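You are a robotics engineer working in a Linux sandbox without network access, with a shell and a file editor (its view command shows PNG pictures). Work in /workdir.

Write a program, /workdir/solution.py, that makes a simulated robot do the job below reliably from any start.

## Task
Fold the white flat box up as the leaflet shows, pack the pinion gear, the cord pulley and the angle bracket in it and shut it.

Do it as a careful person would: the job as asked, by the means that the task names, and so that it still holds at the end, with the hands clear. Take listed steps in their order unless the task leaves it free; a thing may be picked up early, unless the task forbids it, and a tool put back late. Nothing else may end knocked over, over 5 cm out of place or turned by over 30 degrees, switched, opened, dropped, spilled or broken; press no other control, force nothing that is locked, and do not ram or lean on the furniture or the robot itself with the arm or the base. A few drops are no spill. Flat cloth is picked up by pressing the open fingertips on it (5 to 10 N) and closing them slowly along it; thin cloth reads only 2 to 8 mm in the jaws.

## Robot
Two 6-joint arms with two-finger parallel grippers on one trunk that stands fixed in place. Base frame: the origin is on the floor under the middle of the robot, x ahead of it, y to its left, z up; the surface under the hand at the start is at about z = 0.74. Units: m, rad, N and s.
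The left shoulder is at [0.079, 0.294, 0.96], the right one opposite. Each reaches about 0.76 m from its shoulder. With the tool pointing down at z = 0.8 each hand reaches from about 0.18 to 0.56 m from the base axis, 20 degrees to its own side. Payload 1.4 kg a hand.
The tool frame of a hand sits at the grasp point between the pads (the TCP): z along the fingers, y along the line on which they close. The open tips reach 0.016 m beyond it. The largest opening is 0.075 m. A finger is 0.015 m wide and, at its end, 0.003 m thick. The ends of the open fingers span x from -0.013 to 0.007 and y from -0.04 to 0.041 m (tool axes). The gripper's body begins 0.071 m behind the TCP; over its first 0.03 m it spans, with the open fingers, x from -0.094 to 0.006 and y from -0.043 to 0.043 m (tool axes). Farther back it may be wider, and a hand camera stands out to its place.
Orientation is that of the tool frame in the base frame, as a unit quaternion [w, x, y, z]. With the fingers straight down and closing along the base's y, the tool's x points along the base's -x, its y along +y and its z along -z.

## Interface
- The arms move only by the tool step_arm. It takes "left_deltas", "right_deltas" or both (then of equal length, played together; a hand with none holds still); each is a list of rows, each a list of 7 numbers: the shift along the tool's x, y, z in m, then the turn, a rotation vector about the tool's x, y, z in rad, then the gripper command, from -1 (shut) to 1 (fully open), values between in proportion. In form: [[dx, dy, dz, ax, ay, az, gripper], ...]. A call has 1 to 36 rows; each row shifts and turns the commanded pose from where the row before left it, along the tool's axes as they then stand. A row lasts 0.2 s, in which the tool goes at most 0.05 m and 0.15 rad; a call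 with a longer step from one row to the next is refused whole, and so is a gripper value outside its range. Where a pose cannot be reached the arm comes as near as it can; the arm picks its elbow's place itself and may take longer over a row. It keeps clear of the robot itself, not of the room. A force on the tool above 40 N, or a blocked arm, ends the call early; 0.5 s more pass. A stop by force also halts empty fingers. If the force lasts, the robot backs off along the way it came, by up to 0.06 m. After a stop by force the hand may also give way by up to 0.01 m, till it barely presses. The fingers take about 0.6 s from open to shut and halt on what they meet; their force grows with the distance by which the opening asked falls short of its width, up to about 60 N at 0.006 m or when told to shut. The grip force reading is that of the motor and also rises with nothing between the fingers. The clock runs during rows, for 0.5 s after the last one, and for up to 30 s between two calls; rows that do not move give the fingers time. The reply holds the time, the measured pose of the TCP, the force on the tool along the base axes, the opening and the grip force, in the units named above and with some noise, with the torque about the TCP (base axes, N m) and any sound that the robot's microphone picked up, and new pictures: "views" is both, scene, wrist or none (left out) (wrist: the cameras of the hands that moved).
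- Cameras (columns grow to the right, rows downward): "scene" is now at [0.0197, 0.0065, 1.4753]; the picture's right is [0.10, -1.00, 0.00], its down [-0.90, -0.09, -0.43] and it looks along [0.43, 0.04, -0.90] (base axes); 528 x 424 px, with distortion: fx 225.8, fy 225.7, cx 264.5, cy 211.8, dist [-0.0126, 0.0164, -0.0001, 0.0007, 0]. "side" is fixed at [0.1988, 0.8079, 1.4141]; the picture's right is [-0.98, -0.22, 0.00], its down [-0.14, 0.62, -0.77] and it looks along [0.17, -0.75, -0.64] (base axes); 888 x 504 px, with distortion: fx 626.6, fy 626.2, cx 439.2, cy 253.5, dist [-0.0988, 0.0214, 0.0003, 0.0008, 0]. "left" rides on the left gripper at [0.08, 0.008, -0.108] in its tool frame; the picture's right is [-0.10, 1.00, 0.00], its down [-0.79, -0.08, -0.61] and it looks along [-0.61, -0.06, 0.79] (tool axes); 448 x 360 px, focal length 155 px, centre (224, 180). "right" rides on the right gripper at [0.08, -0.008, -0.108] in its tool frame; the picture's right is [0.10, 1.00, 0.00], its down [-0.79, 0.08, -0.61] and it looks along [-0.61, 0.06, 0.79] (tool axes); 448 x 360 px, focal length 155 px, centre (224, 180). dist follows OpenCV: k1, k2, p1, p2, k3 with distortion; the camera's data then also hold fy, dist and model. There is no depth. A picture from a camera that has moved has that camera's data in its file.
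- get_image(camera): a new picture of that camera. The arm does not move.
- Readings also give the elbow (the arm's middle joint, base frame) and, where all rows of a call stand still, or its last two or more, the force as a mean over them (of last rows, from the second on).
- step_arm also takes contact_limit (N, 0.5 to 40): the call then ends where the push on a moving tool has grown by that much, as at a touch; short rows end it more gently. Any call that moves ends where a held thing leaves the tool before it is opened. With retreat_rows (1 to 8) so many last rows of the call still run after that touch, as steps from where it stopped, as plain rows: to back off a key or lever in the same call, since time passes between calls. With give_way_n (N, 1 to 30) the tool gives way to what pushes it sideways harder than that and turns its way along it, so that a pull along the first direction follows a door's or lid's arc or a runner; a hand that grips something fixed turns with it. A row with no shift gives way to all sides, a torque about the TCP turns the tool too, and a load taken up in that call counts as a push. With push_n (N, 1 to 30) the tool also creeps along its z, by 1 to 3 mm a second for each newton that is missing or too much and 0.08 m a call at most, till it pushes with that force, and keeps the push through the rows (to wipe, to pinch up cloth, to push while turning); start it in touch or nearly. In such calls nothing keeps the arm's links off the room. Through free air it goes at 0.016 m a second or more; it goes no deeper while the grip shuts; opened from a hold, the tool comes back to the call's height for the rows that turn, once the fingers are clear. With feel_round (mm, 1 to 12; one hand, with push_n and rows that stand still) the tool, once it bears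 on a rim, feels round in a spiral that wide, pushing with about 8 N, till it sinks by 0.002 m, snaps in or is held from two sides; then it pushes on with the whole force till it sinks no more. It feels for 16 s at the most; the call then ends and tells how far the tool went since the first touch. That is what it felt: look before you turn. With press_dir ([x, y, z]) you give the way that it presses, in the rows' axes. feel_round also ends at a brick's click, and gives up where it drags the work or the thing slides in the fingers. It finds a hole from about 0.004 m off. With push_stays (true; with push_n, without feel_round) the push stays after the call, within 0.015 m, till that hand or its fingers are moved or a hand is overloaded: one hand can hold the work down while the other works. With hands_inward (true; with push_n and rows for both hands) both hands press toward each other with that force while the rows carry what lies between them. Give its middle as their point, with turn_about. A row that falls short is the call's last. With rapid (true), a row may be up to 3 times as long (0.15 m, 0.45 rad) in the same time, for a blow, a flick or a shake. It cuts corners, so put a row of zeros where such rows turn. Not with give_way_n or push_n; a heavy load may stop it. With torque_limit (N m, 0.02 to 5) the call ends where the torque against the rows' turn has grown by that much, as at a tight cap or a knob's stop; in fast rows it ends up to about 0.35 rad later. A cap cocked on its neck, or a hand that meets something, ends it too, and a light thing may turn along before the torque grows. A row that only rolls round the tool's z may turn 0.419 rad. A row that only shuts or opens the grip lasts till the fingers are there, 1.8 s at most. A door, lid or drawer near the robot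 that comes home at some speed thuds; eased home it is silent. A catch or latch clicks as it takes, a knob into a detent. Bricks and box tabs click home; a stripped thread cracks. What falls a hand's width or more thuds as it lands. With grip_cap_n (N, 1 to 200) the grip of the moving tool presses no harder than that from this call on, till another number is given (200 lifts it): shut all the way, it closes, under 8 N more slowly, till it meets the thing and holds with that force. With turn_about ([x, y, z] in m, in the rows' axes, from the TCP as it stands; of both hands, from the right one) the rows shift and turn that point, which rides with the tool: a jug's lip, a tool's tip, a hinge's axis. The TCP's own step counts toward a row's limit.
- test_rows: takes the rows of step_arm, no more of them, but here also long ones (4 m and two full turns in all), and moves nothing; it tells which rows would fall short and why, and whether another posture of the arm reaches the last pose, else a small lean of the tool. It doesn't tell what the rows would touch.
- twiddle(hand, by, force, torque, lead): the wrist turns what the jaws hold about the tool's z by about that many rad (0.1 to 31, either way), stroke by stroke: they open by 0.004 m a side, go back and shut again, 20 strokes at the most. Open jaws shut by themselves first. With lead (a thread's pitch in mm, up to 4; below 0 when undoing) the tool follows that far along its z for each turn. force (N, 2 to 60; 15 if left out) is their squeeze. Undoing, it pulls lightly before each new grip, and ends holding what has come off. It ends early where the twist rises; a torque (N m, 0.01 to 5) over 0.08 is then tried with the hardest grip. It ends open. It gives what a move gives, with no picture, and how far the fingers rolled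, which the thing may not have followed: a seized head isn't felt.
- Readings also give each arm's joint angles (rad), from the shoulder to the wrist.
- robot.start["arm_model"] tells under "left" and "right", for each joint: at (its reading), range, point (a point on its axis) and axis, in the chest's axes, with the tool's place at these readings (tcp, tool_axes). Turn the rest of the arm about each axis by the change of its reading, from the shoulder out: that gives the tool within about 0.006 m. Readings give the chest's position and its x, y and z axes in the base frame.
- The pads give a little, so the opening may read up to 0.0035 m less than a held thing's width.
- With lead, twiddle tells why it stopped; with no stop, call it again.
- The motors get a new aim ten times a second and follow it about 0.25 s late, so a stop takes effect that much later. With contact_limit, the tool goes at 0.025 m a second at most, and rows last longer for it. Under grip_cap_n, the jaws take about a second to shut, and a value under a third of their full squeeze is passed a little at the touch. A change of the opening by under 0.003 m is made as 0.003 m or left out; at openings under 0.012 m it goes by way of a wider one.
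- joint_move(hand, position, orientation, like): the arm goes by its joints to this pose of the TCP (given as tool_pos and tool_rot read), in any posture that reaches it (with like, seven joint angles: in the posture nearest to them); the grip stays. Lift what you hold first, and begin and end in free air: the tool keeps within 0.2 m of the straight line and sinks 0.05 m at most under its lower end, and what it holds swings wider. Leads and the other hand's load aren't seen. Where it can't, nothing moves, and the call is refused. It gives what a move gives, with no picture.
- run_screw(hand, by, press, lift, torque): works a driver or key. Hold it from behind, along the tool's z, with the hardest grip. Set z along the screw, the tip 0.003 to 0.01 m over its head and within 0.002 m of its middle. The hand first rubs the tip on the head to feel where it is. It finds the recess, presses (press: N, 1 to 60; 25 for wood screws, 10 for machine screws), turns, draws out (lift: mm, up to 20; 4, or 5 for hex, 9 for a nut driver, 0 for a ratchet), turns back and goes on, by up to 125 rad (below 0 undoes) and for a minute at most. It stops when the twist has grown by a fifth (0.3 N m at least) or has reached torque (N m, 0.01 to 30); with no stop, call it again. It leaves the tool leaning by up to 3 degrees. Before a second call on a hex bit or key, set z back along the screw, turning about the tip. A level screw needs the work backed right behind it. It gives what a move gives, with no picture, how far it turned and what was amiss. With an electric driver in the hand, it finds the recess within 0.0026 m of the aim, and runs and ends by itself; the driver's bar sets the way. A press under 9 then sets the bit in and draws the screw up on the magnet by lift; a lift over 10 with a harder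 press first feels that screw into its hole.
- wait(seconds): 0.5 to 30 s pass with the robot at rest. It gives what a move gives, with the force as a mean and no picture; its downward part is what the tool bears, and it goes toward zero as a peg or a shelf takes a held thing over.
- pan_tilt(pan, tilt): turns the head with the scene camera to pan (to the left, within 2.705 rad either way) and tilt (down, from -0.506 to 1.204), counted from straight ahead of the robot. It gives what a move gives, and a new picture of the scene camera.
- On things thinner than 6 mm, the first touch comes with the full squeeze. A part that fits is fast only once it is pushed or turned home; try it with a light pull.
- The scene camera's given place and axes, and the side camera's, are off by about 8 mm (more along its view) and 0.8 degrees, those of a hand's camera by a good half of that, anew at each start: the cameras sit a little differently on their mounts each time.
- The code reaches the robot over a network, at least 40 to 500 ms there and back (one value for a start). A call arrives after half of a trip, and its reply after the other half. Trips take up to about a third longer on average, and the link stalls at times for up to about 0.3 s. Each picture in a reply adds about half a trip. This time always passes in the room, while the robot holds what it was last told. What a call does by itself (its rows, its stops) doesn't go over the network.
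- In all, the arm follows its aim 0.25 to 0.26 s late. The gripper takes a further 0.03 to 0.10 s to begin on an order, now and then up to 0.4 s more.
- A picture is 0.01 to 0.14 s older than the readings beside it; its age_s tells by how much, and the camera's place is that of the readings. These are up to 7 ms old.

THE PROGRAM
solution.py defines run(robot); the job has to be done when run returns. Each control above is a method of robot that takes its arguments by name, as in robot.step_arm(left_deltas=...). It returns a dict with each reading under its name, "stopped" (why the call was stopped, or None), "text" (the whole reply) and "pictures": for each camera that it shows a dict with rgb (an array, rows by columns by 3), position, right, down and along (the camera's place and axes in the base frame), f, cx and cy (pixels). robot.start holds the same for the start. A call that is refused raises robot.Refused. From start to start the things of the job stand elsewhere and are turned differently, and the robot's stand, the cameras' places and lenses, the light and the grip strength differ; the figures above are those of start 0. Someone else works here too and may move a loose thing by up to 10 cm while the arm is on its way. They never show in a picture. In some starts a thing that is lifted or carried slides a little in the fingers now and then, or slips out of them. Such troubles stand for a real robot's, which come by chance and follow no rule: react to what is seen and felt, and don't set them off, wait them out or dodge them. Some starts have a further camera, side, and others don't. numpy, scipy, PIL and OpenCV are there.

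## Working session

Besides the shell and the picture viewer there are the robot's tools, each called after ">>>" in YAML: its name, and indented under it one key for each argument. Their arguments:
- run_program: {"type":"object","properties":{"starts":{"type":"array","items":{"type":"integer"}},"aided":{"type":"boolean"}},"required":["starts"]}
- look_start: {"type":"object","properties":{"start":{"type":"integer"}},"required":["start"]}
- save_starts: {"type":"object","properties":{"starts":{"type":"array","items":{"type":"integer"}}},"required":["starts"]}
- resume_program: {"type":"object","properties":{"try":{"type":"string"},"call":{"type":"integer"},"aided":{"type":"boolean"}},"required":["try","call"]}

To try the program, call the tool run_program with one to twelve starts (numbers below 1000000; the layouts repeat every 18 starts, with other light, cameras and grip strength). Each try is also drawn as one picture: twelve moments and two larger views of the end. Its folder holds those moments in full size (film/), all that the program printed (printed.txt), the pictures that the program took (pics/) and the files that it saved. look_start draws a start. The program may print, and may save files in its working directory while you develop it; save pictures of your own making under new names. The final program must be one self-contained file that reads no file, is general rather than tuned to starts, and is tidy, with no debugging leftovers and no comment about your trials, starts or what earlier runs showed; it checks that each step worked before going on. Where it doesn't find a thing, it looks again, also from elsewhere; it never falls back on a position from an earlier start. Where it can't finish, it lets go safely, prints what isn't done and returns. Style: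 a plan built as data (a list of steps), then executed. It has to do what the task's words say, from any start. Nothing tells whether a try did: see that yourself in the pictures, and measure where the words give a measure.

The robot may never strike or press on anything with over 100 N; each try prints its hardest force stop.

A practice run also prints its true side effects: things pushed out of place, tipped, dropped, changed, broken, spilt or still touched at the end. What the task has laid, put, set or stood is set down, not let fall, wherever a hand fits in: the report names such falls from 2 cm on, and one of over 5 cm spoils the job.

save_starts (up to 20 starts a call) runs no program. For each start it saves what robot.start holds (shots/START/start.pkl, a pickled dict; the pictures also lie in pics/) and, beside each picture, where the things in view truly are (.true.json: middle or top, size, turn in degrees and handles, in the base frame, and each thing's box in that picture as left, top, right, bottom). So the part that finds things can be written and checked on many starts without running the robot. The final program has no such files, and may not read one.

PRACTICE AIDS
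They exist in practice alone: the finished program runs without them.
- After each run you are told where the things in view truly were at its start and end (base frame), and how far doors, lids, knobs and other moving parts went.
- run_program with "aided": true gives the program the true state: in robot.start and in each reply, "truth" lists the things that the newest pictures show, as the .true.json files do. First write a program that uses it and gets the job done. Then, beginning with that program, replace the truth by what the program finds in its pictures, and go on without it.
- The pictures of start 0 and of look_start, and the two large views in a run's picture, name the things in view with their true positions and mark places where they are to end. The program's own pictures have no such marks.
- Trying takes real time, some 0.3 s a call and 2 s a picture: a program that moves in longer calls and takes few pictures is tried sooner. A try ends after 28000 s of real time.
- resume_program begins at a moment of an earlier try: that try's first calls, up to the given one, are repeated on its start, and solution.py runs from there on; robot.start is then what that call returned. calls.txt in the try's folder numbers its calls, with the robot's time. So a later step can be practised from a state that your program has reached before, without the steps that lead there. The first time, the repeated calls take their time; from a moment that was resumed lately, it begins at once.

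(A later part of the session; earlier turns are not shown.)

```bash
cd /workdir; cat tmp/e4_ok.py; cat mk.sh; cat tmp/fake.py; cat tmp/geo.py; cat tmp/show.py
```

```text
N7=('back wall','lid','lid flap','left lid wing','right lid wing')
class J2(Job):
    bend=0
    def lid(s,e,**more):
        b=min(e-s.bend*min(1,e/50),88); return {'back wall':b,'lid':e-b,**{k.replace('_',' '):v for k,v in more.items()}}
    def rim(s,g=0,z=19,N=3,tilt=0,box=None): return s.tipped(s.raw((0,-59.3,z),hand(-90),0,g,(0,0,-N),box=box),(-64,0),tilt,box)
    def clasp(s):
        s.move(right=[s.rise('right',.09),s.rim(.03,62,0).but(free=True),s.rim(.03,N=0)]); s.move(touch=True,hold=2,right=[s.rim(.016,N=0),s.rim(N=0),s.rim()])
    def slide(s,goal,**other):
        goal=np.array(goal,float); s.move(touch=True,w=.1,hold=2,right=[s.rim(N=2,box=goal)],**other); s.box=goal
    def raise_back(s):
        s.bend=9
        def under(e,f=0,out=0,v=222):
            Q,t=panel('lid',s.lid(e)); return s.raw(Q@[0,v,-1.4-out]+t,hand(-90,np.interp(e,[30,90],[-57,-40])),-FI,0,f*Q[:,2],.005)
        low=lambda v:under(0,0,-12,v)
        s.clasp(); s.move(touch=True,w=.06,right=s.rim(N=2,tilt=10),left=s.over('left',low(268),.06)); s.pic('left','l'); s.rep2('tilted',*N7)
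        s.move(touch=True,left=low(224)); s.move(touch=True,right=s.rim(N=6,tilt=-1),left=under(18,1)); s.pic('left','l'); s.rep2('level',*N7)
        s.move(touch=True,hold=3,left=[under(e,1.3) for e in (35,50,65,80,95,108)]); s.note(s.rb.wait(seconds=4)); s.pic('scene','c'); s.rep2('up',*N7)
        s.move(touch=True,left=[under(85,.5),under(62),under(45),under(45,0,0,290)],right=s.rim())
    def fold_wing(s,k,be,box):
        n=('right' if k>0 else 'left')+' lid wing'; R=axes((-k*sin(be),-cos(be),0),(k*cos(be),-sin(be),0)); s.slide(box,left=s.home('left')); e=s.rest()
        def at(w,g=0,back=0):
            Q,t=panel(n,{**s.lid(e),n:w}); return s.raw(Q@(np.array([k*102,184,0])-back*R[:,2])+t,Q@R,0,g)
        s.move(left=[at(15,.036,50).but(free=True)]); s.pic('left','l'); s.move(left=at(15,.036)); s.move(touch=True,hold=2,left=[at(15,.012),at(15),None]); s.rep2('pinched',*N7)
        way=s.upto('left',[at(w) for w in (45,75,105,135,*range(140,157,2))]); print('to',len(way))
        s.move(touch=True,w=.135,hold=2,left=way[:4]+way[-1:]); s.note(s.rb.wait(seconds=10)); s.pic('left','l'); s.rep2('turned',*N7)
        s.move(touch=True,w=.135,left=[at(125),at(96),at(96,.024),None,at(96,.024,55)]); s.pic('left','l'); s.rep2('rest',*N7); s.sync()
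    def fold_flap(s,box):
        R=axes((sin(60),-cos(60),0),(cos(60),sin(60),0)); s.slide(box,left=s.home('left')); e0=s.rest()
        def at(e,f,g=0,back=0):
            Q,t=panel('lid flap',s.lid(e,lid_flap=f)); return s.raw(Q@(np.array([0,229,0])+back*np.array([-.4,.9,0]))+t,Q@R,0,g)
        s.move(left=[at(e0,5,.044,35).but(free=True)]); s.pic('left','l'); s.move(left=at(e0,5,.044)); s.move(touch=True,hold=2,left=[at(e0,5,.014),at(e0,5),None]); s.rep2('pinched',*N7)
        s.move(touch=True,w=.135,hold=3,left=[at(e0,35),at(e0-3,70),at(e0-8,107)]); s.pic('scene','c'); s.rep2('turned',*N7)
        s.move(touch=True,w=.135,left=[at(e0-3,80),at(e0,58),at(e0,58,.03),None,at(e0,58,.03,35)]); s.pic('left','l'); s.rep2('rest',*N7); s.sync()
    def vee(s,e,fwd=0,down=0,back=0,low=0,box=None):
        def spot(name,v,e): Q,t=panel(name,s.lid(e)); return Q@[0,v,-1.4]+t
        S=np.interp(e,[122,159],[30,55]); E=max(e,104); d=spot('lid',100+S,E)-spot('back wall',np.interp(e,[122,159],[88,88]),E); g=np.linalg.norm(d)
        R=hand(-90,max(np.degrees(np.arctan2(-d[1],d[2])),np.interp(e,[60,104],[25,0]))-90)
        return s.raw(spot('lid',100+S,e)-back*R[:,2],R,-FI,g*1e-3,(0,-fwd,-down),at=-low*d[2]*1e-3*UP,box=box)
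    def horn(s,v,z,f=0,down=0,lean=14): return s.raw((0,v,z),hand(-90,lean),grip=.006,force=(0,f,-down),off=TIP+[0,FI*.0055,0])
    def e(s): return s.T['back wall']['now']+s.T['lid']['now']
    def hook(s,lean,f): return s.raw((0,-64,np.interp(lean,[15,58],[20,28])),hand(-90,lean),-FI,np.interp(lean,[0,30],[.014,.02]),(0,f,0))
    def shut(s,box):
        s.slide(box,left=s.home('left')); e0=s.rest(); V,B,K=s.vee,s.horn,s.hook; way=((e0+5,1,0),(78,2.8,.5),(90,4,1.4),(98,6.5,3),(106,8,4.5))
        s.move(left=[V(e0,back=130).moved(.02*UP,free=True),V(e0,back=60),V(e0,back=10)])
        s.move(touch=True,hold=2,left=[V(*x) for x in way],right=[s.rim().but(force=K(0,.8*x[1]).force-2*UP) for x in way]); s.pic('right','r'); s.rep2('upright',*N7)
        s.insist(w=.1,right=[K(0,7),K(15,7.5),K(35,7.5),K(58,7.5)]); s.pic('right','r'); s.rep2('hooked',*N7)
        for part in (((122,8,5.5),),((140,5.5,5.3),(152,3.5,4.9),(157,1.8,4.5),(157,1,4.3))):
            if s.T['white flat box']['tilt']>9: raise Trouble('tipped')
            s.insist(hold=2,left=[V(*x) for x in part],right=[K(58,x[1]-.6) for x in part]); s.pic('right','r'); s.rep2(f'vee{part[-1]}',*N7)
        old=s.box; s.sync(); a=K(58,0); s.insist(w=.13,right=[a.moved(-.035*a.R[:,2]+.002*UP,force=(0,0,0)),B(-95,56),B(-80,56)])
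        s.pic('right','r'); s.rep2('ready',*N7); s.sync()
        if not 150<s.e()<164: raise Trouble('lid')
        for part in (((159,1.2,4.4,-72,56,.3,0),(159,1.8,4.6,-66,51,2,.3),(159,2.8,4.8,-59,47,3.5,.3)),((160,4.3,5.5,-49,44.5,5.3,0),),((164,4.3,9,-51,43.5,5.3,0),),((167,4.5,13,-52,43,5.3,0),),((168,5,18,-52,43,5,0),)):
            s.insist(v=.012,hold=2,left=[V(e,fw,d,0,.6*min(1,f/4),old) for e,fw,d,v,z,f,dn in part],right=[B(*x[3:]) for x in part]); s.pic('right','r'); s.rep2(f'tuck{part[-1]}',*N7)
            if s.e()>167: break
        s.move(touch=True,left=V(171,1.5,9),right=[B(-60,46),B(-85,56)]); s.pic('right','r'); s.rep2('alone',*N7); s.mark('tucked')
        if s.T['lid flap']['now']<80: raise Trouble('flap')
        s.move(touch=True,hold=3,left=V(181,1.5,20)); s.pic('right','r'); s.rep2('home',*N7); s.note(s.rb.wait(seconds=5))
        s.move(touch=True,left=[V(180),V(180).moved([0,.008,.01]),V(180).moved([0,.02,.05])]); s.pic('right','r'); s.rep2('free',*N7); s.note(s.rb.wait(seconds=20)); s.pic('right','r'); s.rep2('free',*N7)
def run(robot):
    s=restore(robot,'/workdir/runs/052_start5/flap.state',J2); s.sync()
    s.shut((.37,-.02,0)); s.away(*H); s.note(s.rb.wait(seconds=10)); s.pic('scene','c'); s.rep2('end',*N7)
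cat dev/base.py dev/vis.py dev/flat.py dev/core.py dev/model.py dev/skills.py "$@" > solution.py
# kinematic stand-in for the robot: checks reach and catches typos before a real try
import sys; sys.path.insert(0,'/workdir/tmp'); import geo
import sys,json,glob,pickle,numpy as np,os
src=open('/workdir/solution.py').read(); G={'__name__':'sol'}; exec(src,G)
s=int(sys.argv[1]) if len(sys.argv)>1 else 7
class Fake:
    class Refused(Exception): pass
    def __init__(f):
        f.start=pickle.load(open(f'/workdir/shots/{s}/start.pkl','rb')); f.start['truth']=[t for p in glob.glob(f'/workdir/shots/{s}/pics/*.true.json') for t in json.load(open(p))['things']]
        f.kin={h:G['Kin'](f.start['arm_model'][h]) for h in G['H']}; f.q={h:f.kin[h].at for h in f.kin}; f.c={h:f.kin[h].fk(f.q[h]) for h in f.kin}; f.t=0
    def step_arm(f,**k):
        r=dict(f.start,text='',stopped=None,truth=None); f.t+=.7+.2*max(len(k.get(h+'_deltas',[])) for h in f.kin)
        for h in f.kin:
            for row in k.get(h+'_deltas',[]):
                assert np.linalg.norm(row[:3])<=.05 and np.linalg.norm(row[3:6])<=.15,row
                p,R=f.c[h]; f.c[h]=(p+R@row[:3],R@G['rv'](row[3:6])); f.q[h]=f.kin[h].ik(*f.c[h],f.q[h],lim=False)[0]
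            r[h+'_joint angles']=np.insert(f.q[h],2,0); r[h+'_tool_pos']=f.kin[h].fk(f.q[h])[0]
        return r
    def wait(f,seconds): return f.step_arm(left_deltas=[])
    def get_image(f,camera): return dict(f.start,truth=None,pictures={camera:f.start['pictures']['scene']})
os.makedirs('/workdir/tmp/fk',exist_ok=True); os.chdir('/workdir/tmp/fk')
G['fit_cam']=lambda *a:dict(n=99); G['calibrate']=lambda *a:0; G['Arm'].learn=G['Arm'].touched=lambda *a:None; G['Rig'].settle=lambda *a,**k:None; G['print']=lambda *a,**k:print(*a) if a[0]=='to' else None
J=G['Job']; d0=J.drag
def drag(j,goal): d0(j,goal); j.T['white flat box'].update(centre=[*goal[:2],.741],yaw=goal[2])
J.drag=drag; l0=J.lift_side
def lift(j,h): l0(j,h); j.T.setdefault(h+' side',dict(at=0))['now']=15
ss=J.stand_side
def stand(j,h,*a): ss(j,h,*a); j.T[h+' side']['now']=87
J.stand_side=stand; J.lift_side=lift; rf=J.raise_front
def raisef(j,*a): j.T['front wall']['now']=30; j.T['wall top']['now']=60; rf(j,*a)
J.raise_front=raisef; tb=J.turn_box
def turn(j,goal): tb(j,goal); j.T['white flat box'].update(centre=[*goal[:2],.741],yaw=goal[2]); j.sync()
sh=J.shift
def shift(j,h,n,f,pi,p,*a): sh(j,h,n,f,pi,p,*a); j.T[n]['centre']=[*p[:2],.75]
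J.shift=shift
J.turn_box=turn; J.rest=lambda j:(rep2(j,0),setattr(j,"bend",4),46)[2]
Rig=G['Rig']; pl=Rig.plan
def plan(j,P,v,w):
    out=pl(j,P,v,w); m=[9,9,9,9,9]
    for i in range(len(next(iter(out.values())))):
        W=[]; C=[]
        for h in G['H']:
            A=j.arm[h]; q,a=out[h][i] if h in out else (A.qd,A.aim); W.append(geo.world(*A.pose(q),a.grip)); C.append(geo.world(*A.pose(q+A.kin.jac(q).T@np.r_[a.force,G['cross'](a.R@a.off+a.at,a.force)]/G['KP']),a.grip))
        m=np.minimum(m,[geo.gap(*W),min(map(geo.plat,W+C)),min(w[60:,2].min() for w in W)-.74,min(geo.gap(*C),geo.gap(C[0],W[1]),geo.gap(W[0],C[1])),min((.61+(w[:,2]-.74)*.577-w[:,0]).min() for w in W)])
    if m[0]<.045 or m[3]<.035 or m[1]<.035 or m[2]<.012 or m[4]<.012: print('tight at call',j.n+1,'hands/platform/table/commanded/leaflet',np.round(m*1e3),sys._getframe(2).f_code.co_name,sys._getframe(2).f_lineno)
    return out
Rig.plan=plan
fk=Fake(); r0=G["restore"]
def rs(rb,*a):
    b=r0(rb,*a)
    for h in G["H"]: fk.q[h]=b.arm[h].qc; fk.c[h]=b.arm[h].cmd
    return b
G["restore"]=rs
rb=J.raise_back
def raiseb(j): j.T['white flat box']['tilt']=9; j.T['back wall']['now']=60; rb(j)
J.raise_back=raiseb
r2=J.rep2
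def rep2(j,tag,*a):
    j.T['lid flap']['now']=54 if tag=='ready' else 95; j.T['back wall']['now']=91; j.T['lid']['now']=67; j.T['white flat box'].update(centre=[*j.box[:2],.741],yaw=j.box[2])
J.rep2=rep2
G['LEAST']=0; G["run"](fk); print('fake ok',round(fk.t),'s')
# hand shape as points, for clearance checks in the dry run
import numpy as np
from scipy.spatial import cKDTree
def _box(lo,hi,n=5): return np.stack(np.meshgrid(*[np.linspace(a,b,max(2,int((b-a)/12)+1)) for a,b in zip(lo,hi)]),-1).reshape(-1,3)
def hand_pts(g):
    P=[]
    for z in np.arange(16.5,-72,-6):
        x0=np.interp(-z,[-16.5,6,26,45,71],[-4,-24,-45,-90,-94]); t=np.interp(-z,[-16.5,8,45,71],[2.5,7,24,24])
        for x in np.linspace(x0,5,max(2,int((5-x0)/10))):
            for y in (0,t): P+=[(x,min(g/2+y,max(43,g/2+3)),z),(x,-min(g/2+y,max(43,g/2+3)),z)]
    return np.vstack([P,_box((-94,-46,-101),(6,46,-71)),_box((-76,-32,-215),(-12,32,-101)),_box((72,-19,-128),(98,19,-102)),_box((0,-8,-135),(72,8,-120))])*1e-3
def world(p,R,g): return hand_pts(g*1e3)@R.T+p
def gap(A,B): return cKDTree(A).query(B)[0].min()
def plat(A): return np.hypot(np.maximum(A[:,0]-.16,0),np.maximum(A[:,2]-.89,0)).min()
import sys,glob,pickle,cv2,numpy as np
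out=[]
for a in sys.argv[3:]:
    r,n=a.split('/'); fn=glob.glob(f'/workdir/runs/{r}*/{n}*.pkl')[0]; d=pickle.load(open(fn,'rb')); im=d['pic']['rgb'][...,::-1]
    if im.shape[0]==424: im=cv2.resize(im[100:280,152:376],(448,360),interpolation=cv2.INTER_CUBIC)
    k=float(sys.argv[2]); im=cv2.resize(im,None,fx=k,fy=k,interpolation=cv2.INTER_CUBIC); cv2.putText(im,a,(3,14),0,.5,(0,255,255),1); out.append(im)
c=int(sys.argv[1])
while len(out)%c: out.append(out[0]*0)
cv2.imwrite('/workdir/tmp/a.png',np.vstack([np.hstack(out[i:i+c]) for i in range(0,len(out),c)]))
```

```bash
cd /workdir; cat dev/core.py
```

```text
from scipy.optimize import least_squares
from dataclasses import dataclass, field, replace
H=('left','right'); SIGN={'left':-1,'right':1}; OTHER={'left':'right','right':'left'}
MOUNT={'left':(np.array([.08,.008,-.108]),rv([-0.4975,-0.548,1.6016])),'right':(np.array([.08,-.008,-.108]),rv([-0.5335,-0.4835,1.4152]))}
TIPS=np.array([[.005,-.0391,.0165],[.005,.0391,.0165]]); TIP=np.array([0,0,.0165]); UP=np.array([0,0,1.]); OPEN=.075
KP=np.array([80,80,80,10,10,10.]); FLEX=np.radians([0,.07,.1,.8,1.,0]); TABLE=.74; GIVE=.55*FLEX
class Trouble(Exception): pass
class Aim:
    """where a point of the tool (off, tool axes) is to be, with the tool's axes, the opening and the force to exert"""
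    def __init__(s,p,R,off=TIP,grip=None,force=(0,0,0),free=False,at=(0,0,0)):
        s.at=np.array(at,float); s.p,s.R,s.off,s.grip,s.force,s.free=np.array(p,float),R,np.array(off,float),grip,np.array(force,float),free
    def but(s,**k): return Aim(**{**s.__dict__,**k})
    def moved(s,d,**k): return s.but(p=s.p+d,**k)
    @property
    def tcp(s): return s.p-s.R@s.off
    def toward(s,o,t):
        p0=s.tcp+s.R@o.off if not np.allclose(s.off[[0,2]],o.off[[0,2]]) or s.off[1]*o.off[1]<=0 else None
        a=s if p0 is None else s.but(p=p0,off=o.off); mix=lambda x,y:x+(y-x)*t
        return Aim(mix(a.p,o.p),s.R@rv(logR(s.R.T@o.R)*t),mix(a.off,o.off),o.grip if o.grip<=0 else mix(s.grip,o.grip),mix(s.force,o.force),at=mix(s.at,o.at))
class Arm:
    def __init__(s,h,model,r):
        s.h=h; s.kin=Kin(model); s.x=np.zeros(18); s.fr=np.c_[np.radians([.25,.95,.65,.55,.55,.45]),np.zeros(6)]
        s.P=np.array([np.diag([(.3*d)**2,(.4*d)**2]) for d in s.fr[:,0]]); s.read(r); s.reset(OPEN)
    def reset(s,grip):
        s.qc=s.q.copy(); s.qd=s.q.copy(); s.cmd=s.kin.fk(s.q); s.side=np.zeros(6); p,R=s.pose(s.q); s.aim=Aim(p+R@TIP,R,grip=grip)
    def read(s,r):
        q0=np.array(r[s.h+'_joint angles'])[IDX]; p=np.array(r[s.h+'_tool_pos']); J=s.kin.jac(q0)[:3]
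        s.q=q0+J.T@np.linalg.solve(J@J.T+.03*np.eye(3),p-s.kin.fk(q0)[0]); s.width=r[s.h+'_grip_width']; s.squeeze=r[s.h+'_grasp_force']
    def grav(s,q):
        p,R,P,A=s.kin.fk(q,True); C=np.array([.5*(P[1]+P[2]),.5*(P[2]+P[3]),.5*(P[3]+P[4]),P[5],p+R@[-.044,0,-.08]]); m=np.array([1.47,.98,.47,.4,.6])
        return np.array([A[j]@cross(m[max(j-1,0):]@(C[max(j-1,0):]-P[j]),[0,0,-9.81]) for j in range(6)])
    def slack(s,q,x=None,g=None):
        x=s.x if x is None else x
        return x[:6]+(FLEX+x[12:18])*(s.grav(q) if g is None else g)
    def pose(s,q): return s.kin.fk(q+s.slack(q))
    def load(s):
        e=s.qc-s.q-s.fr[:,1]; return KP*(e-np.clip(e,-s.fr[:,0],s.fr[:,0]))
    def true(s): return s.kin.fk(s.q+s.slack(s.q)-GIVE*s.load())
    def point(s,off=None):
        p,R=s.true(); return p+R@(s.aim.off if off is None else off)
    def touched(s,z):
        p=s.point(); J=s.kin.jac(s.q); j=(J[:3]+cross(J[3:].T,p-s.true()[0]).T)[2]; w=np.array([1,1,1,.3,.3,.3]); s.x[:6]+=w*j*(TABLE+z-p[2])/(w*j@j); print('   dz',round((TABLE+z-p[2])*1e3,1))
    def force(s):
        J=s.kin.jac(s.q); J=J[:3]+cross(J[3:].T,s.kin.fk(s.q)[1]@s.aim.off).T; w=1/(KP*s.fr[:,0])
        return np.linalg.lstsq(J.T*w[:,None],w*KP*(s.qc-s.q-s.fr[:,1]),rcond=None)[0]
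    def camera(s,q,x=None,g=None):
        x=s.x if x is None else x; p,R=s.kin.fk(q+s.slack(q,x,g)); m=MOUNT[s.h]
        return p+R@(m[0]+x[6:9]),R@rv(x[9:12])@m[1]
    def solve(s,a,q0=None):
        if q0 is None:
            d=a.tcp-s.kin.pt[0]; q0=np.array([np.arctan2(d[1],d[0])*np.sign(s.kin.ax[0,2]),.6,1.3,1.,1.57,0])
            R=s.kin.fk(q0)[1]; q0[5]=np.clip(np.sign(s.kin.fk(q0,True)[3][5]@R[:,2])*logR(R.T@a.R)[2],-2,2)
        q,e=s.kin.ik(a.tcp,a.R,q0+s.slack(q0),lim=False); q=q-s.slack(q-s.x[:6])
        return q,(min((q-s.kin.rng[:,0]).min(),(s.kin.rng[:,1]-q).min()) if e<1e-3 else -1)
    def row(s,q,a):
        tau=s.kin.jac(q).T@np.r_[a.force,cross(a.R@a.off+a.at,a.force)]; q=q+GIVE*tau; grip=s.aim.grip if a.off[1]*s.aim.off[1]>0<a.grip<s.aim.grip else a.grip; s.aim=a
        s.side=np.clip(s.side+(q-s.qd)/np.radians(.08),-1,1); s.qd=q
        s.qc=q+s.side*s.fr[:,0]+s.fr[:,1]+tau/KP; p,R=s.kin.fk(s.qc); p0,R0=s.cmd
        d,t=R0.T@(p-p0),logR(R0.T@R); cut=min(1,.049/(np.linalg.norm(d)+1e-9),.147/(np.linalg.norm(t)+1e-9)); s.cmd=(p0+R0@d*cut,R0@rv(t*cut))
        return [*map(float,d*cut),*map(float,t*cut),float(np.clip(grip/.0375-1,-1,1))]
    def learn(s,q_before):
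        moved=s.q-q_before; far=np.linalg.norm(moved)
        for j in range(6):
            s.P[j]+=np.diag([.03,.1])*s.fr[j,0]**2*min(1,.15+far)
            h=np.array([s.side[j],1]); e=s.qd[j]-s.q[j]
            if abs(s.side[j])<.9 or (abs(moved[j])<.001 and e*s.side[j]<0): continue
            k=s.P[j]@h/(h@s.P[j]@h+(.15*s.fr[j,0])**2); s.fr[j]+=k*e; s.P[j]-=np.outer(k,h@s.P[j]); s.fr[j,0]=np.clip(s.fr[j,0],.002,.04)
class Rig:
    def __init__(s,robot):
        s.rb=robot; s.r=robot.start; s.arm={h:Arm(h,robot.start['arm_model'][h],s.r) for h in H}; s.n=0; s.T={}
    def note(s,r):
        s.n+=1
        for t in r.get('truth') or []: s.T[t['name'].replace('white flat box ','')]=dict(t,at=s.n)
    def plan(s,P,v,w):
        """the rows' aims and joint angles for lists of aims, one list a hand"""
        out={h:[] for h in P}; cur={h:(s.arm[h].aim,s.arm[h].qd) for h in P}
        for i in range(max(map(len,P.values()))):
            nxt={}; k=1
            for h in P:
                A=s.arm[h]; a,q=cur[h]; b=P[h][i] if i<len(P[h]) and P[h][i] else a.but(free=False); b=b.but(grip=a.grip) if b.grip is None else b; qb=None
                if b.free:
                    qb,m=A.solve(b)
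                    if m<.04: raise Trouble(f'{h} hand cannot reach {b.p} {qb} {m}')
                    F=[A.kin.fk(q+(qb-q)*t) for t in np.linspace(0,1,7)]
                    k=max(k,*(6*max(np.linalg.norm(f[0]-g[0])/.04,np.linalg.norm(logR(f[1].T@g[1]))/.125) for f,g in zip(F,F[1:])))
                else:
                    d,f=np.linalg.norm(b.tcp-a.tcp),np.linalg.norm((b.force-a.force)*[1,1,.4]); t=np.linalg.norm(logR(a.R.T@b.R))
                    k=max(k,d/v,t/w,f/1.5,(d+.005*f)/.04,(t+.02*f)/.135,abs(b.grip-a.grip)/.004*(a.off[1]*b.off[1]>0<b.grip<a.grip))
                nxt[h]=(b,qb)
            k=int(np.ceil(k-1e-6))
            for h in P:
                A=s.arm[h]; a,q=q0=cur[h]; b,qb=nxt[h]
                for t in np.arange(1,k+1)/k:
                    c=a.toward(b,t)
                    if b.free: q=q0[1]+(qb-q0[1])*t
                    else:
                        q,m=A.solve(c,q)
                        if m<.04: raise Trouble(f'{h} hand cannot reach {c.p} {q} {m}')
                    out[h].append((q,c))
                cur[h]=(b,q)
        return out
    def move(s,v=.025,w=.075,hold=1,touch=False,cap=None,**P):
        P={h:a if isinstance(a,list) else [a] for h,a in P.items()}; seq=s.plan(P,v,w); N=len(next(iter(seq.values()))); size=36-hold
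        for i in range(0,N,size):
            kw={'grip_cap_n':cap} if cap else {}; before={h:s.arm[h].q for h in P}
            for h in P:
                kw[h+'_deltas']=[s.arm[h].row(*x) for x in seq[h][i:i+size]+seq[h][-1:]*(hold if i+size>=N else 0)]
            r=s.r=s.rb.step_arm(**kw); s.note(r)
            extra=[l for l in r['text'].split('\n') if not l.startswith(('clock','left_','right_','chest','head','left joints','right joints','truth','stops so'))]
            if extra: print('   !!',s.n,[e[:190] for e in extra])
            if 'out of reach' in r['text']: raise Trouble('short')
            for h in H: s.arm[h].read(r)
            s.clicks+=r['text'].count('click')
            if r['stopped'] or 'commanded pose is now' in r['text']:
                for A in s.arm.values(): A.reset(A.aim.grip)
                return False
            for h in P:
                if not touch and not s.arm[h].aim.force.any(): s.arm[h].learn(before[h])
        return True
    clicks=0
    def insist(s,**k):
        for i in range(6):
            if s.move(touch=True,**k): return
        raise Trouble('stops')
    def grip(s,h,g,cap=None):
        A=s.arm[h]; A.aim=A.aim.but(grip=g); row=[0.]*6+[g/.0375-1]
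        r=s.r=s.rb.step_arm(**{h+'_deltas':[row,row]},**({'grip_cap_n':cap} if cap else {})); s.note(r)
        for k in H: s.arm[k].read(r)
        return A.width
    def settle(s,*hs,tol=.001,n=3):
        for i in range(n):
            todo=[h for h in hs if np.linalg.norm(s.arm[h].point()-s.arm[h].aim.p)>tol]
            if not todo: break
            for h in todo:
                A=s.arm[h]; q,_=A.solve(A.aim,A.qd); e=q-A.q; big=abs(e)*np.maximum(np.linalg.norm(A.kin.jac(q)[:3],axis=0),.05)>tol/3
                A.side=np.where(big,np.sign(e),A.side); A.qd=q
            s.move(**{h:None for h in todo})
    def pic(s,cam,name=None):
        r=s.rb.get_image(camera=cam); s.note(r); c=r['pictures'][cam]
        if cam in H: A=s.arm[cam]; c=with_T(c,*A.camera(A.q)); c['q']=A.q; c['load']=A.load()
        if name: pickle.dump(dict(pic=c,cam=cam,T=s.T,n=s.n,arms={h:(*s.arm[h].true(),s.arm[h].width) for h in H}),open(f'{s.n:03d}_{name}.pkl','wb'))
        return c
    def mark(s,name):
        d={k:v for k,v in s.__dict__.items() if k not in ('rb','r')}; d['arm']={h:{**a.__dict__,'kin':a.kin.__dict__,'aim':a.aim.__dict__} for h,a in s.arm.items()}
        pickle.dump(d,open(name+'.state','wb')); print('MARK',name,'call',s.n,'clock',s.r['clock'])
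def restore(robot,fn,cls=None):
    cls=cls or Rig; b=cls.__new__(cls); b.__dict__=pickle.load(open(fn,'rb')); b.rb=robot; b.r=robot.start
    for h,d in b.arm.items():
        a=Arm.__new__(Arm); a.__dict__=d; k=Kin.__new__(Kin); k.__dict__=d['kin']; a.kin=k; a.aim=Aim(**d['aim']); b.arm[h]=a
    return b
def calibrate(A,obs):
    c0=obs[0][0]; m=MOUNT[A.h]; gs=proj(with_T(c0,*m),TIPS)
    T=[[find_tip(c['rgb'],g) for g in gs] for c,f in obs]; T=np.median([t for t in T if t[0] is not None and t[1] is not None],0)
    G=[A.grav(c['q']) for c,f in obs]; W=[np.linalg.inv(np.linalg.cholesky(np.linalg.inv(f['A'])*.25+np.diag([.0005]*3+[.002]*3)**2)) for c,f in obs]
    def res(x):
        r=[]
        for (c,f),g,w in zip(obs,G,W):
            p,R=A.camera(c['q'],x,g); r+=list(w@np.r_[p-f['p'],logR(R@f['R'].T)])
        r+=list(((proj(with_T(c0,m[0]+x[6:9],rv(x[9:12])@m[1]),TIPS)-T)/.25).ravel())
        return np.r_[r,x/np.r_[.015,.015,.015,.045,.045,.045,[.004]*3,[.01]*3,np.radians([.01,.04,.05,.3,.5,.01])]]
    o=least_squares(res,A.x,x_scale=.01,loss='soft_l1'); A.x=o.x; p,R=A.pose(A.qd); A.aim=A.aim.but(p=p+R@A.aim.off,R=R); return o.cost
def hand(face=0,lean=0,pitch=0):
    """tool axes in the box frame. face: turn of the flare from +v (ccw); lean: top toward the right as seen facing; pitch: top toward the flare"""
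    return Rz(face)@Ry(lean)@Rx(-pitch)@Rz(90)@DOWN
```

```bash
cd /workdir; for f in tmp/e1.py tmp/e2.py tmp/e3.py; do echo "== $f"; tail -n 22 $f | cut -c1-330; done; ls runs | tr '\n' ' '; cat tmp/off.py | head -50
```

```text
== tmp/e1.py
def run(robot):
    s=Job(robot); s.note(robot.start); s.n=0; s.sync(); s.calib_all(); s.mark('cal')
    s.drag(PLACE); s.snap('scene','dragged',()); s.sync(); s.mark('placed')
    for h in ('right','left'):
        s.lift_side(h)
        if s.T[h+' side']['now']<20: return
        s.stand_side(h); s.mark(h)
    s.away('right'); s.snap('scene','sides',(),'left side','right side'); s.mark('sides')
    for h in ('right','left'): s.ears(h)
    s.snap('scene','ears',(),'left side','right side'); s.mark('ears')
== tmp/e2.py
        if s.T['lid']['now']<30: raise Trouble('lid')
        a=c(o,E,55,wide=22,lift=9)
        s.move(**{o:[out.moved([-.01,-.06,.03]),a.moved([0,-.06,0],free=True),a]}); s.pic(o,'r'); s.rep2('alone',*N)
        for part in (((55,0,16),(55,0,2)),BITE[1:3],BITE[3:]):
            s.move(touch=True,hold=2,**{o:[c(o,E,w,P,1,.2,x) for w,P,x in part],h:[c(h,E,101,P,2,.2).but(p=s.arm[h].aim.p,R=s.arm[h].aim.R) for w,P,x in part]}); s.pic(o,'r'); s.rep2(f'bite{part[-1]}',*N)
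        for x in (136,147):
            s.move(touch=True,v=.012,hold=2,**{k:c(k,x,101,0,1.5,.2) for k in H}); s.pic(o,'r'); s.rep2(f'down{x}',*N)
        s.pic('scene','c'); s.rep2('in',*N); s.mark('in'); s.sync()
        if s.T['lid']['now']<45: raise Trouble('open')
        leave=lambda k:[c(k,147,101,wide=7,lift=3),None,c(k,147,101,wide=7,lift=3,back=45)]
        s.move(touch=True,**{h:leave(h)+[c(h,147,101,wide=7,lift=50,back=55),push(147,0,30).but(free=True),push(147,0,8),push(147,2)]}); s.pic(o,'r'); s.rep2('left out',*N)
        s.move(touch=True,**{o:leave(o)}); s.pic(o,'r'); s.rep2('right out',*N); s.sync()
        s.move(touch=True,**{h:push(154,3)}); s.pic(o,'r'); s.rep2('pushed',*N)
        s.move(touch=True,hold=4,**{h:push(150,0,10)}); s.pic(o,'r'); s.rep2('lifted',*N); s.sync(); s.mark('loose')
        s.move(right=[s.guide(-70,65).moved([0,-.1,.03],free=True),s.guide(-70,50),s.guide(-56)]); s.settle(o)
        for part,v in ((((152,3),(160,4)),-52),(((166,5),),-52),(((172,6),),-52),(((180,9),),-66),(((180,16),),-66)):
            s.insist(v=.015,hold=2,**{h:[push(*x) for x in part],o:s.guide(v,f=1.5*(v>-60))}); s.pic(o,'r'); s.rep2(f'lid{part[-1]}',*N)
        s.note(s.rb.wait(seconds=8)); s.insist(**{h:[push(180,0),s.rise(h,.12)]}); s.pic(o,'r'); s.rep2('free',*N)
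CLOSING=(.375,0,-90)
def run(robot):
    s=restore(robot,'/workdir/runs/044_start5/wings.state',J2); s.sync()
    s.prebend(); s.mark('bent'); s.wings_in(); s.away(*H); s.note(s.rb.wait(seconds=10)); s.rest(); s.rep2('end','back wall','lid','lid flap')
== tmp/e3.py
        s.move(touch=True,w=.135,left=[at(e0-3,80),at(e0,58),at(e0,58,.03),None,at(e0,58,.03,35)]); s.pic('left','l'); s.rep2('rest',*N7); s.sync()
    def vee(s,e,fwd=0,down=0,back=0,S=50):
        def spot(name,v,e): Q,t=panel(name,s.lid(e)); return Q@[0,v,-1.4]+t
        E=max(e,122); d=spot('lid',100+S,E)-spot('back wall',85,E); g=np.linalg.norm(d); R=hand(-90,np.degrees(np.arctan2(-d[1],d[2]))-90)
        return s.raw(spot('lid',100+S,e)-d/2-back*R[:,2],R,0,g*1e-3,(0,-fwd,-down))
    def blade(s,v,z,f=0,down=0): return s.raw((0,v,z),hand(0,0,-52),grip=.044,force=(0,f,-down),off=TIP+[-.004,0,0])
    def shut(s,box):
        s.slide(box,left=s.home('left')); s.move(touch=True,right=[s.rim(N=0),s.rim(.026,N=0),None,s.rim(.026,65,0)]); e0=s.rest(); V,B=s.vee,s.blade
        s.move(right=[B(-95,70).but(free=True),B(-80,30),B(-67,30)],left=[V(e0,back=110).moved(.02*UP,free=True),V(e0,back=60),V(e0,back=10)]); s.pic('right','r'); s.pic('left','l'); s.rep2('ready',*N7); s.sync(); s.mark('ready')
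        for part in (((e0+5,1,.3),(78,2,1),(92,3,1.8),(107,4,2.5),(122,5,3)),((140,5,3.5),(157,4,4),(157,1.2,4))):
            s.move(touch=True,hold=2,left=[V(*x) for x in part],right=[B(-64,30,x[1]) for x in part]); s.pic('right','r'); s.rep2(f'vee{part[-1]}',*N7)
        s.sync(); s.move(touch=True,right=[B(-74,32),B(-76,52),B(-68,52)]); s.pic('right','r'); s.rep2('blade',*N7)
        for part in (((157,-60,51,3),),((159,-50,50,6.5),),((166,-50,49,6.5),),((172,-52,49,5),)):
            s.move(touch=True,v=.012,hold=2,left=[V(e,f,4+(e>160)*2) for e,v,z,f in part],right=[B(v,z,f) for e,v,z,f in part]); s.pic('right','r'); s.rep2(f'tuck{part[-1]}',*N7)
        s.move(touch=True,left=V(172,1,5),right=[B(-60,50),B(-80,60)]); s.pic('right','r'); s.rep2('alone',*N7); s.mark('tucked')
        if s.T['lid flap']['now']<72: raise Trouble('flap')
        s.move(touch=True,hold=3,left=V(181,1.5,11)); s.pic('right','r'); s.rep2('home',*N7); s.note(s.rb.wait(seconds=5))
        s.move(touch=True,left=[V(180),V(180).moved([0,.008,.01]),V(180).moved([0,.02,.05])]); s.pic('right','r'); s.rep2('free',*N7)
def run(robot):
    s=restore(robot,'/workdir/runs/042_start5/packed.state',J2); s.sync(); s.turn_box(SIDEWAYS)
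    s.raise_back(); s.mark('up'); s.fold_wing(1,25,(.36,-.09,25)); s.fold_wing(-1,20,(.47,-.09,10)); s.mark('wings'); s.fold_flap((.39,-.1,-30)); s.mark('flap')
    s.shut((.37,-.02,0)); s.away(*H); s.note(s.rb.wait(seconds=10)); s.pic('scene','c'); s.rep2('end',*N7)
002_start0 003_start0 004_start4 004_start9 005_start4 006_start4 007_start4 008_start4 009_start4 010_start4 011_start4 012_start4 013_start4 014_start7 015_start7 016_start7 017_start7 018_start7 019_start7 020_start5 020_start7 020_start9 021_start5 022_start5 023_start5 024_start5 025_start5 026_start5 027_start5 028_start5 029_start5 030_start5 031_start5 032_start5 033_start5 034_start5 035_start5 036_start5 037_start5 038_start5 039_start5 040_start5 041_start5 042_start5 043_start5 044_start5 045_start5 046_start5 047_start5 048_start5 049_start5 050_start5 051_start5 052_start5 053_start5 054_start5 055_start5 056_start5 057_start5 058_start5 059_start5 060_start5 # offline test bed for the tracker on saved pictures
import sys,glob,pickle,time,cv2,numpy as np
G={}
for f in ('a_geo','b_box','c_arm','d_eye','e_parts'): exec(open(f'/workdir/src/{f}.py').read())
np.set_printoptions(precision=2,suppress=True,linewidth=220)
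class Rb: pass
def load(fn):
    d=pickle.load(open(fn,'rb')); st=int(fn.split('start')[1].split('/')[0]); rb=Rb(); rb.start=pickle.load(open(f'/workdir/shots/{st}/start.pkl','rb')); rig=Rig(rb)
    for h,(p,R,w) in d['arms'].items():
        a=rig.arms[h]; q,_=a.solve(Aim(p+R@TIP,R)); a.joints=a.sent=a.wanted=q; a.width=w
    return d,rig
class T2(Tracker):
    def camera(s,name,pic):
        lens={k:pic[k] for k in ('f','fy','cx','cy','dist') if k in pic}; c=Camera(lens,np.array(pic['position']),squared_up([pic[k] for k in ('right','down','along')]))
        if name=='scene': return c.nudged(s.state[36:42]),np.eye(6)
        return c,np.eye(6,18)
def draw(t,view,k=2,crop=None):
    im=cv2.resize(np.uint8(view.rgb[...,::-1]*(.75+.25*view.free[...,None])),None,fx=k,fy=k,interpolation=cv2.INTER_CUBIC)
    P,across,dirs,scale,border,w,owner=visible_edges(t.shape(),view.camera,view)
    if len(P):
        px=view.camera.project(P); off=edge_offsets(view,px,dirs,border,np.full(len(P),1.5))
        for p,b,o in zip(px,border,off): cv2.circle(im,tuple(np.int32((p*k-.5)*4)),5,((0,255,0) if b else (255,200,0)) if np.isfinite(o) else ((0,0,255) if b else (255,0,255)),-1,cv2.LINE_AA,2)
    if view.rgb.shape[0]==424: im=cv2.resize(im[90*k:290*k,140*k:389*k],(448*k,360*k))
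    return im
def sheet(ims,c):
    while len(ims)%c: ims.append(ims[0]*0)
    cv2.imwrite('/workdir/tmp/a.png',np.vstack([np.hstack(ims[i:i+c]) for i in range(0,len(ims),c)]))
def trial(fn,rng,sp=.005,sa=6,unsure=()):
    d,rig=load(fn); T=d['T']; t=T2(rig); b=T['white flat box']; true=np.array([*b['centre'][:2],b['yaw']])
    if d['cam']!='scene': t.forget(np.r_[t.SLOTS[d['cam']]][:6],0,[.0005]*3+[.002]*3)
    else: t.forget(np.r_[36:42],0,[.008]*3+[.001]*3)
    ang={n:T[n]['now'] for n in HINGES if n in T}
    t.expect_at(true+rng.normal(size=3)*[sp,sp,400*sp],sp)
    for n,a in ang.items():
        s=30 if n in unsure else sa if abs(a)>2 else .5
        t.expect({n:a+rng.normal()*s},s)
    t0=time.process_time(); view=View(d['pic']['rgb'],t.camera(d['cam'],d['pic'])[0],rig); ok=t.follow(d['cam'],view,d['pic'],unsure); dt=time.process_time()-t0
    e=(t.pose-true)*[1e3,1e3,1]
    txt=' '.join(f"{''.join(w[0] for w in n.split())}{ang[n]:.0f}{'' if T[n]['at']==d['n'] else '?'}:{t.angle(n)-ang[n]:+.0f}/{t.spread(n):.0f}" for n in ang if abs(ang[n])>2 or n in unsure)
    return t,view,f"{fn.split('runs/')[1][:-4]:22s} {ok:d} {t.agreement[0]:3.0f}/{t.agreement[1]:3.0f} {dt:.2f}s t{b['tilt']} {e} {txt}",ok,e
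if __name__=='__main__':
    rng=np.random.default_rng(0); ims=[]
    for a in sys.argv[2:]:
        a,*un=a.split(','); r,n=a.split('/'); fn=glob.glob(f'/workdir/runs/{r}*/{n}*.pkl')[0]; t,view,txt,ok,e=trial(fn,rng,unsure=[u.replace('_',' ') for u in un]); print(txt); ims.append(cv2.resize(draw(t,view),None,fx=.7,fy=.7,interpolation=cv2.INTER_AREA))
    sheet(ims,int(sys.argv[1]))
```

```bash
cd /workdir; for r in 039 040 042; do echo "== $r"; cat runs/${r}_start5/printed.txt | cut -c1-200 | head -50; done
```

```text
== 039
129 up58 k1.00 l[-13  34   3] F[  1  -1 -19] w0.0 g41 r[ -5 -78  29] F[0 4 3] w64.4 g2 fw=62 wt=56 iw=1 lfe=83 ls=81 box[370 -14 742] -2 t1
131 up85 k0.92 l[-13  33   3] F[  1  -2 -18] w0.0 g41 r[ -6 -64  32] F[ 0  6 -1] w64.4 g2 fw=89 wt=53 iw=1 lfe=95 ls=81 box[370 -14 741] -2 t0
132 narrow l[-13  34   3] F[  1  -2 -18] w0.0 g41 r[ -4 -62  29] F[0 4 0] w37.4 g1 fw=92 wt=52 iw=1 lfe=99 ls=81 box[370 -14 741] -2 t0
134 roll(28, 38, 34, 1.5, -7) l[-12  34   3] F[  0   0 -20] w0.0 g42 r[ -5 -66  23] F[ 0  1 -7] w34.6 g1 fw=87 wt=76 iw=6 lfe=97 ls=84 box[370 -14 741] -2 t0
136 roll(28, 25, 31, -1.5, -12) l[-12  34   3] F[  0   1 -20] w0.0 g42 r[ -6 -69  22] F[ -1   0 -15] w32.0 g3 fw=82 wt=95 iw=12 lfe=89 ls=90 box[370 -14 741] -2 t0
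138 roll(26, 8, 29, -1, -11) l[-12  34   3] F[  0   0 -20] w0.0 g41 r[ -6 -69  29] F[ -1   0 -17] w28.8 g1 fw=83 wt=92 iw=22 lfe=89 ls=90 box[370 -14 741] -2 t0
140 roll(22, 0, 26, 0, -9) l[-12  34   3] F[  0   0 -20] w0.0 g42 r[ -6 -64  19] F[ 0  0 -9] w25.6 g2 fw=88 wt=98 iw=43 lfe=89 ls=90 box[370 -14 741] -2 t0
142 roll(20, 0, 17, 0, -6) l[-12  34   3] F[  0   0 -20] w0.0 g41 r[ -4 -64  18] F[ 0  0 -5] w18.7 g14 fw=88 wt=98 iw=58 lfe=89 ls=90 box[370 -14 741] -2 t0
144 roll(20, 0, 6, 0, -5) l[-12  34   3] F[  0   0 -20] w0.0 g42 r[ -4 -59  18] F[ 0 -1 -5] w15.8 g43 fw=90 wt=83 iw=78 lfe=90 ls=90 box[370 -14 741] -2 t0
MARK pinched call 144 clock 304.6
147 pry8 10.7 l[-10 123  52] F[0 1 2] w0.0 g41 r[ -5 -54  40] F[ -1   0 -13] w15.8 g36 fw=91 wt=76 iw=88 lfe=93 ls=89 box[372 -10 741] -1 t0
149 pry16 14.2 l[-10 123  52] F[0 1 2] w0.0 g41 r[ -5 -56  40] F[  0   1 -10] w15.1 g8 fw=91 wt=70 iw=107 lfe=90 ls=89 box[372  -9 741] -1 t0
151 pry24 18.2 l[-10 123  52] F[0 1 2] w0.0 g41 r[ -4 -55  31] F[ 0  2 -6] w19.1 g11 fw=91 wt=73 iw=107 lfe=90 ls=89 box[373  -6 741] -2 t0
MARK pried call 151 clock 312.8
153 free l[-10 123  52] F[0 1 2] w0.0 g41 r[ -5 -62  89] F[1 0 3] w27.0 g0 fw=89 wt=77 iw=102 lfe=90 ls=89 box[373  -8 741] -3 t0
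156 front left side=89? right side=88? box[373  -8 741] -3 t0
MARK front call 156 clock 320.6
== 040
   !! 157 ['heard: click, click']
158 seated r[ -4 -60  40] F[  0   0 -23] w0.0 g42 fw=89 wt=88 iw=91 box[373  -8 742] -3 t0
160 free r[  1 -61  86] F[-1  1  5] w0.0 g42 fw=89 wt=88 iw=91 box[373  -8 742] -3 t0
165 turned r[  7.6 -77.5  63.5] F[-2.4 -0.7  6.6] w25.2 g0 right side=91 box[357  -3 742] -89 t0
angle bracket 0.0274
angle bracket [0.361, -0.051, 0.754] [ 0.366 -0.051  0.74 ]
cord pulley 0.0367
cord pulley [0.339, -0.297, 0.75] [ 0.33 -0.3 ]
cord pulley 0.0367
cord pulley [0.359, -0.004, 0.753] [ 0.365 -0.003  0.74 ]
pinion gear 0.0392
pinion gear [0.361, 0.041, 0.754] [0.364 0.045 0.74 ]
MARK packed call 203 clock 403.3
207 tilted l[-91 -17  24] F[0 0 1] w2.2 g54 r[147 151  16] F[-1  0  0] w34.2 g0 bw=0 l=0 rlw=0 box[348  -3 742] -88 t0
210 level l[-90 -12  23] F[  0   1 -12] w2.2 g54 r[109 148  34] F[0 0 0] w34.2 g0 bw=0 l=-0 rlw=0 box[353  -4 741] -88 t0
212 up60 l[-90 -12  23] F[  0   1 -12] w2.2 g54 r[105 111  96] F[ 0  0 -1] w34.2 g0 bw=0 l=-0 rlw=0 box[353  -4 741] -88 t0
214 up108 l[-90 -12  23] F[  0   1 -13] w2.2 g54 r[108  20 107] F[-1  2  0] w34.2 g0 bw=0 l=-0? rlw=0 box[353  -4 741] -88 t0
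MARK up call 214 clock 423.2
215 wing pinched l[-90 -12  23] F[  0   1 -13] w2.2 g54 r[ 91  40 115] F[-1  2 -1] w0.0 g41 bw=0 l=-0? rlw=0 box[353  -4 741] -88 t0
216 wing turned l[-90 -12  23] F[  0   1 -13] w2.2 g54 r[ 76  56 114] F[ 1 -2  2] w0.0 g42 bw=0 l=-0 rlw=0 box[353  -4 741] -88 t0
218 wing rest l[-90 -12  23] F[  0   1 -13] w2.2 g54 r[103  75 148] F[-1  2 -4] w29.9 g0 bw=0 l=-0? rlw=0 box[353  -4 741] -88 t0
MARK wing call 218 clock 433.7
Traceback (most recent call last):
  File "solution.py", line 540, in run
    s.raise_back(); s.mark('wing'); s.flap(); s.mark('flap'); s.left_wing(); s.mark('wings')
                                    ~~~~~~^^
  File "solution.py", line 529, in flap
    f0=next(f for f in range(0,61,5) if min(s.arm[h].solve(at(e,f,0,b))[1] for b in (0,35))>.08); print('to',f0)
StopIteration
== 042
   !! 157 ['heard: click, click']
158 seated r[ -4 -60  40] F[  0   0 -23] w0.0 g42 fw=89 wt=88 iw=91 box[373  -8 742] -3 t0
160 free r[  0 -60  86] F[-1  1  5] w0.0 g42 fw=89 wt=88 iw=91 box[372  -9 742] -3 t0
165 turned r[  8.  -75.   63.9] F[-1.2 -0.6  3.8] w24.8 g0 right side=91 box[357   1 741] -89 t0
to 75.2
168 round l[59.7 68.1 20.2] F[-0.7  0.2 -2.9] w30.2 g0 left back ear=75 box[356   1 742] -89 t0
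169 shut l[60.7 66.3 17.4] F[-0.  -0.2  0.1] w2.2 g54 left back ear=75 box[357   1 742] -89 t0
to 150
172 turned l[74.7 34.1 18.4] F[0.3 0.3 1.1] w2.2 g54 left back ear=150 left side=90 box[357   1 742] -89 t1
174 ear l[60.3 57.1 62.4] F[ 0.3 -0.3  3.7] w22.0 g0 left back ear=89 left side=90 box[357   1 742] -89 t0
to 73.9
177 round r[61.5 64.1 17. ] F[-0.4  0.1 -2. ] w30.2 g0 right back ear=74 box[356   1 742] -89 t0
178 shut r[63.2 64.1 15.9] F[ 0.2 -0.5  3. ] w2.2 g54 right back ear=75 box[355   3 744] -90 t1
to 146
181 turned r[71.5 42.  17.8] F[ 0.2 -0.7 -0.3] w2.2 g54 right back ear=141 right side=89 box[356  -3 743] -88 t2
183 ear r[60.3 59.7 63.3] F[-0.1 -0.6  3.8] w22.0 g0 right back ear=83 right side=91 box[356  -2 742] -88 t0
MARK packed call 184 clock 403.8
188 tilted l[-61 -67  18] F[  6   3 -12] w8.6 g54 r[150 148  13] F[-1  1  0] w40.0 g0 bw=-1 l=-1 rlw=0 box[352   0 752] -88 t9
191 level l[-59 -62  16] F[-4  0 -1] w8.6 g54 r[114 146  24] F[-1  0  2] w40.3 g1 bw=12 l=8 rlw=4 box[353  -5 741] -88 t0
193 up60 l[-59 -62  16] F[-4  0 -1] w8.6 g54 r[115 117  88] F[-2 -1  0] w40.3 g1 bw=49 l=10 rlw=6 box[352  -5 742] -88 t0
195 up106 l[-59 -63  17] F[-4  0 -1] w8.6 g53 r[113  34 114] F[-3  1 -2] w40.3 g1 bw=49? l=13 rlw=5 box[350  -7 742] -90 t0
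Traceback (most recent call last):
  File "solution.py", line 559, in run
    s.raise_back(); s.mark('wing'); s.flap(); s.mark('flap'); s.left_wing(); s.mark('wings'); s.close(); s.away(*H); s.pic('scene','c'); s.rep2('end','back wall','lid','lid flap')
    ~~~~~~~~~~~~^^
  File "solution.py", line 516, in raise_back
    if s.T['back wall']['now']<50: raise Trouble('back')
                                   ^^^^^^^^^^^^^^^^^^^^^
<run_path>.Trouble: back
```

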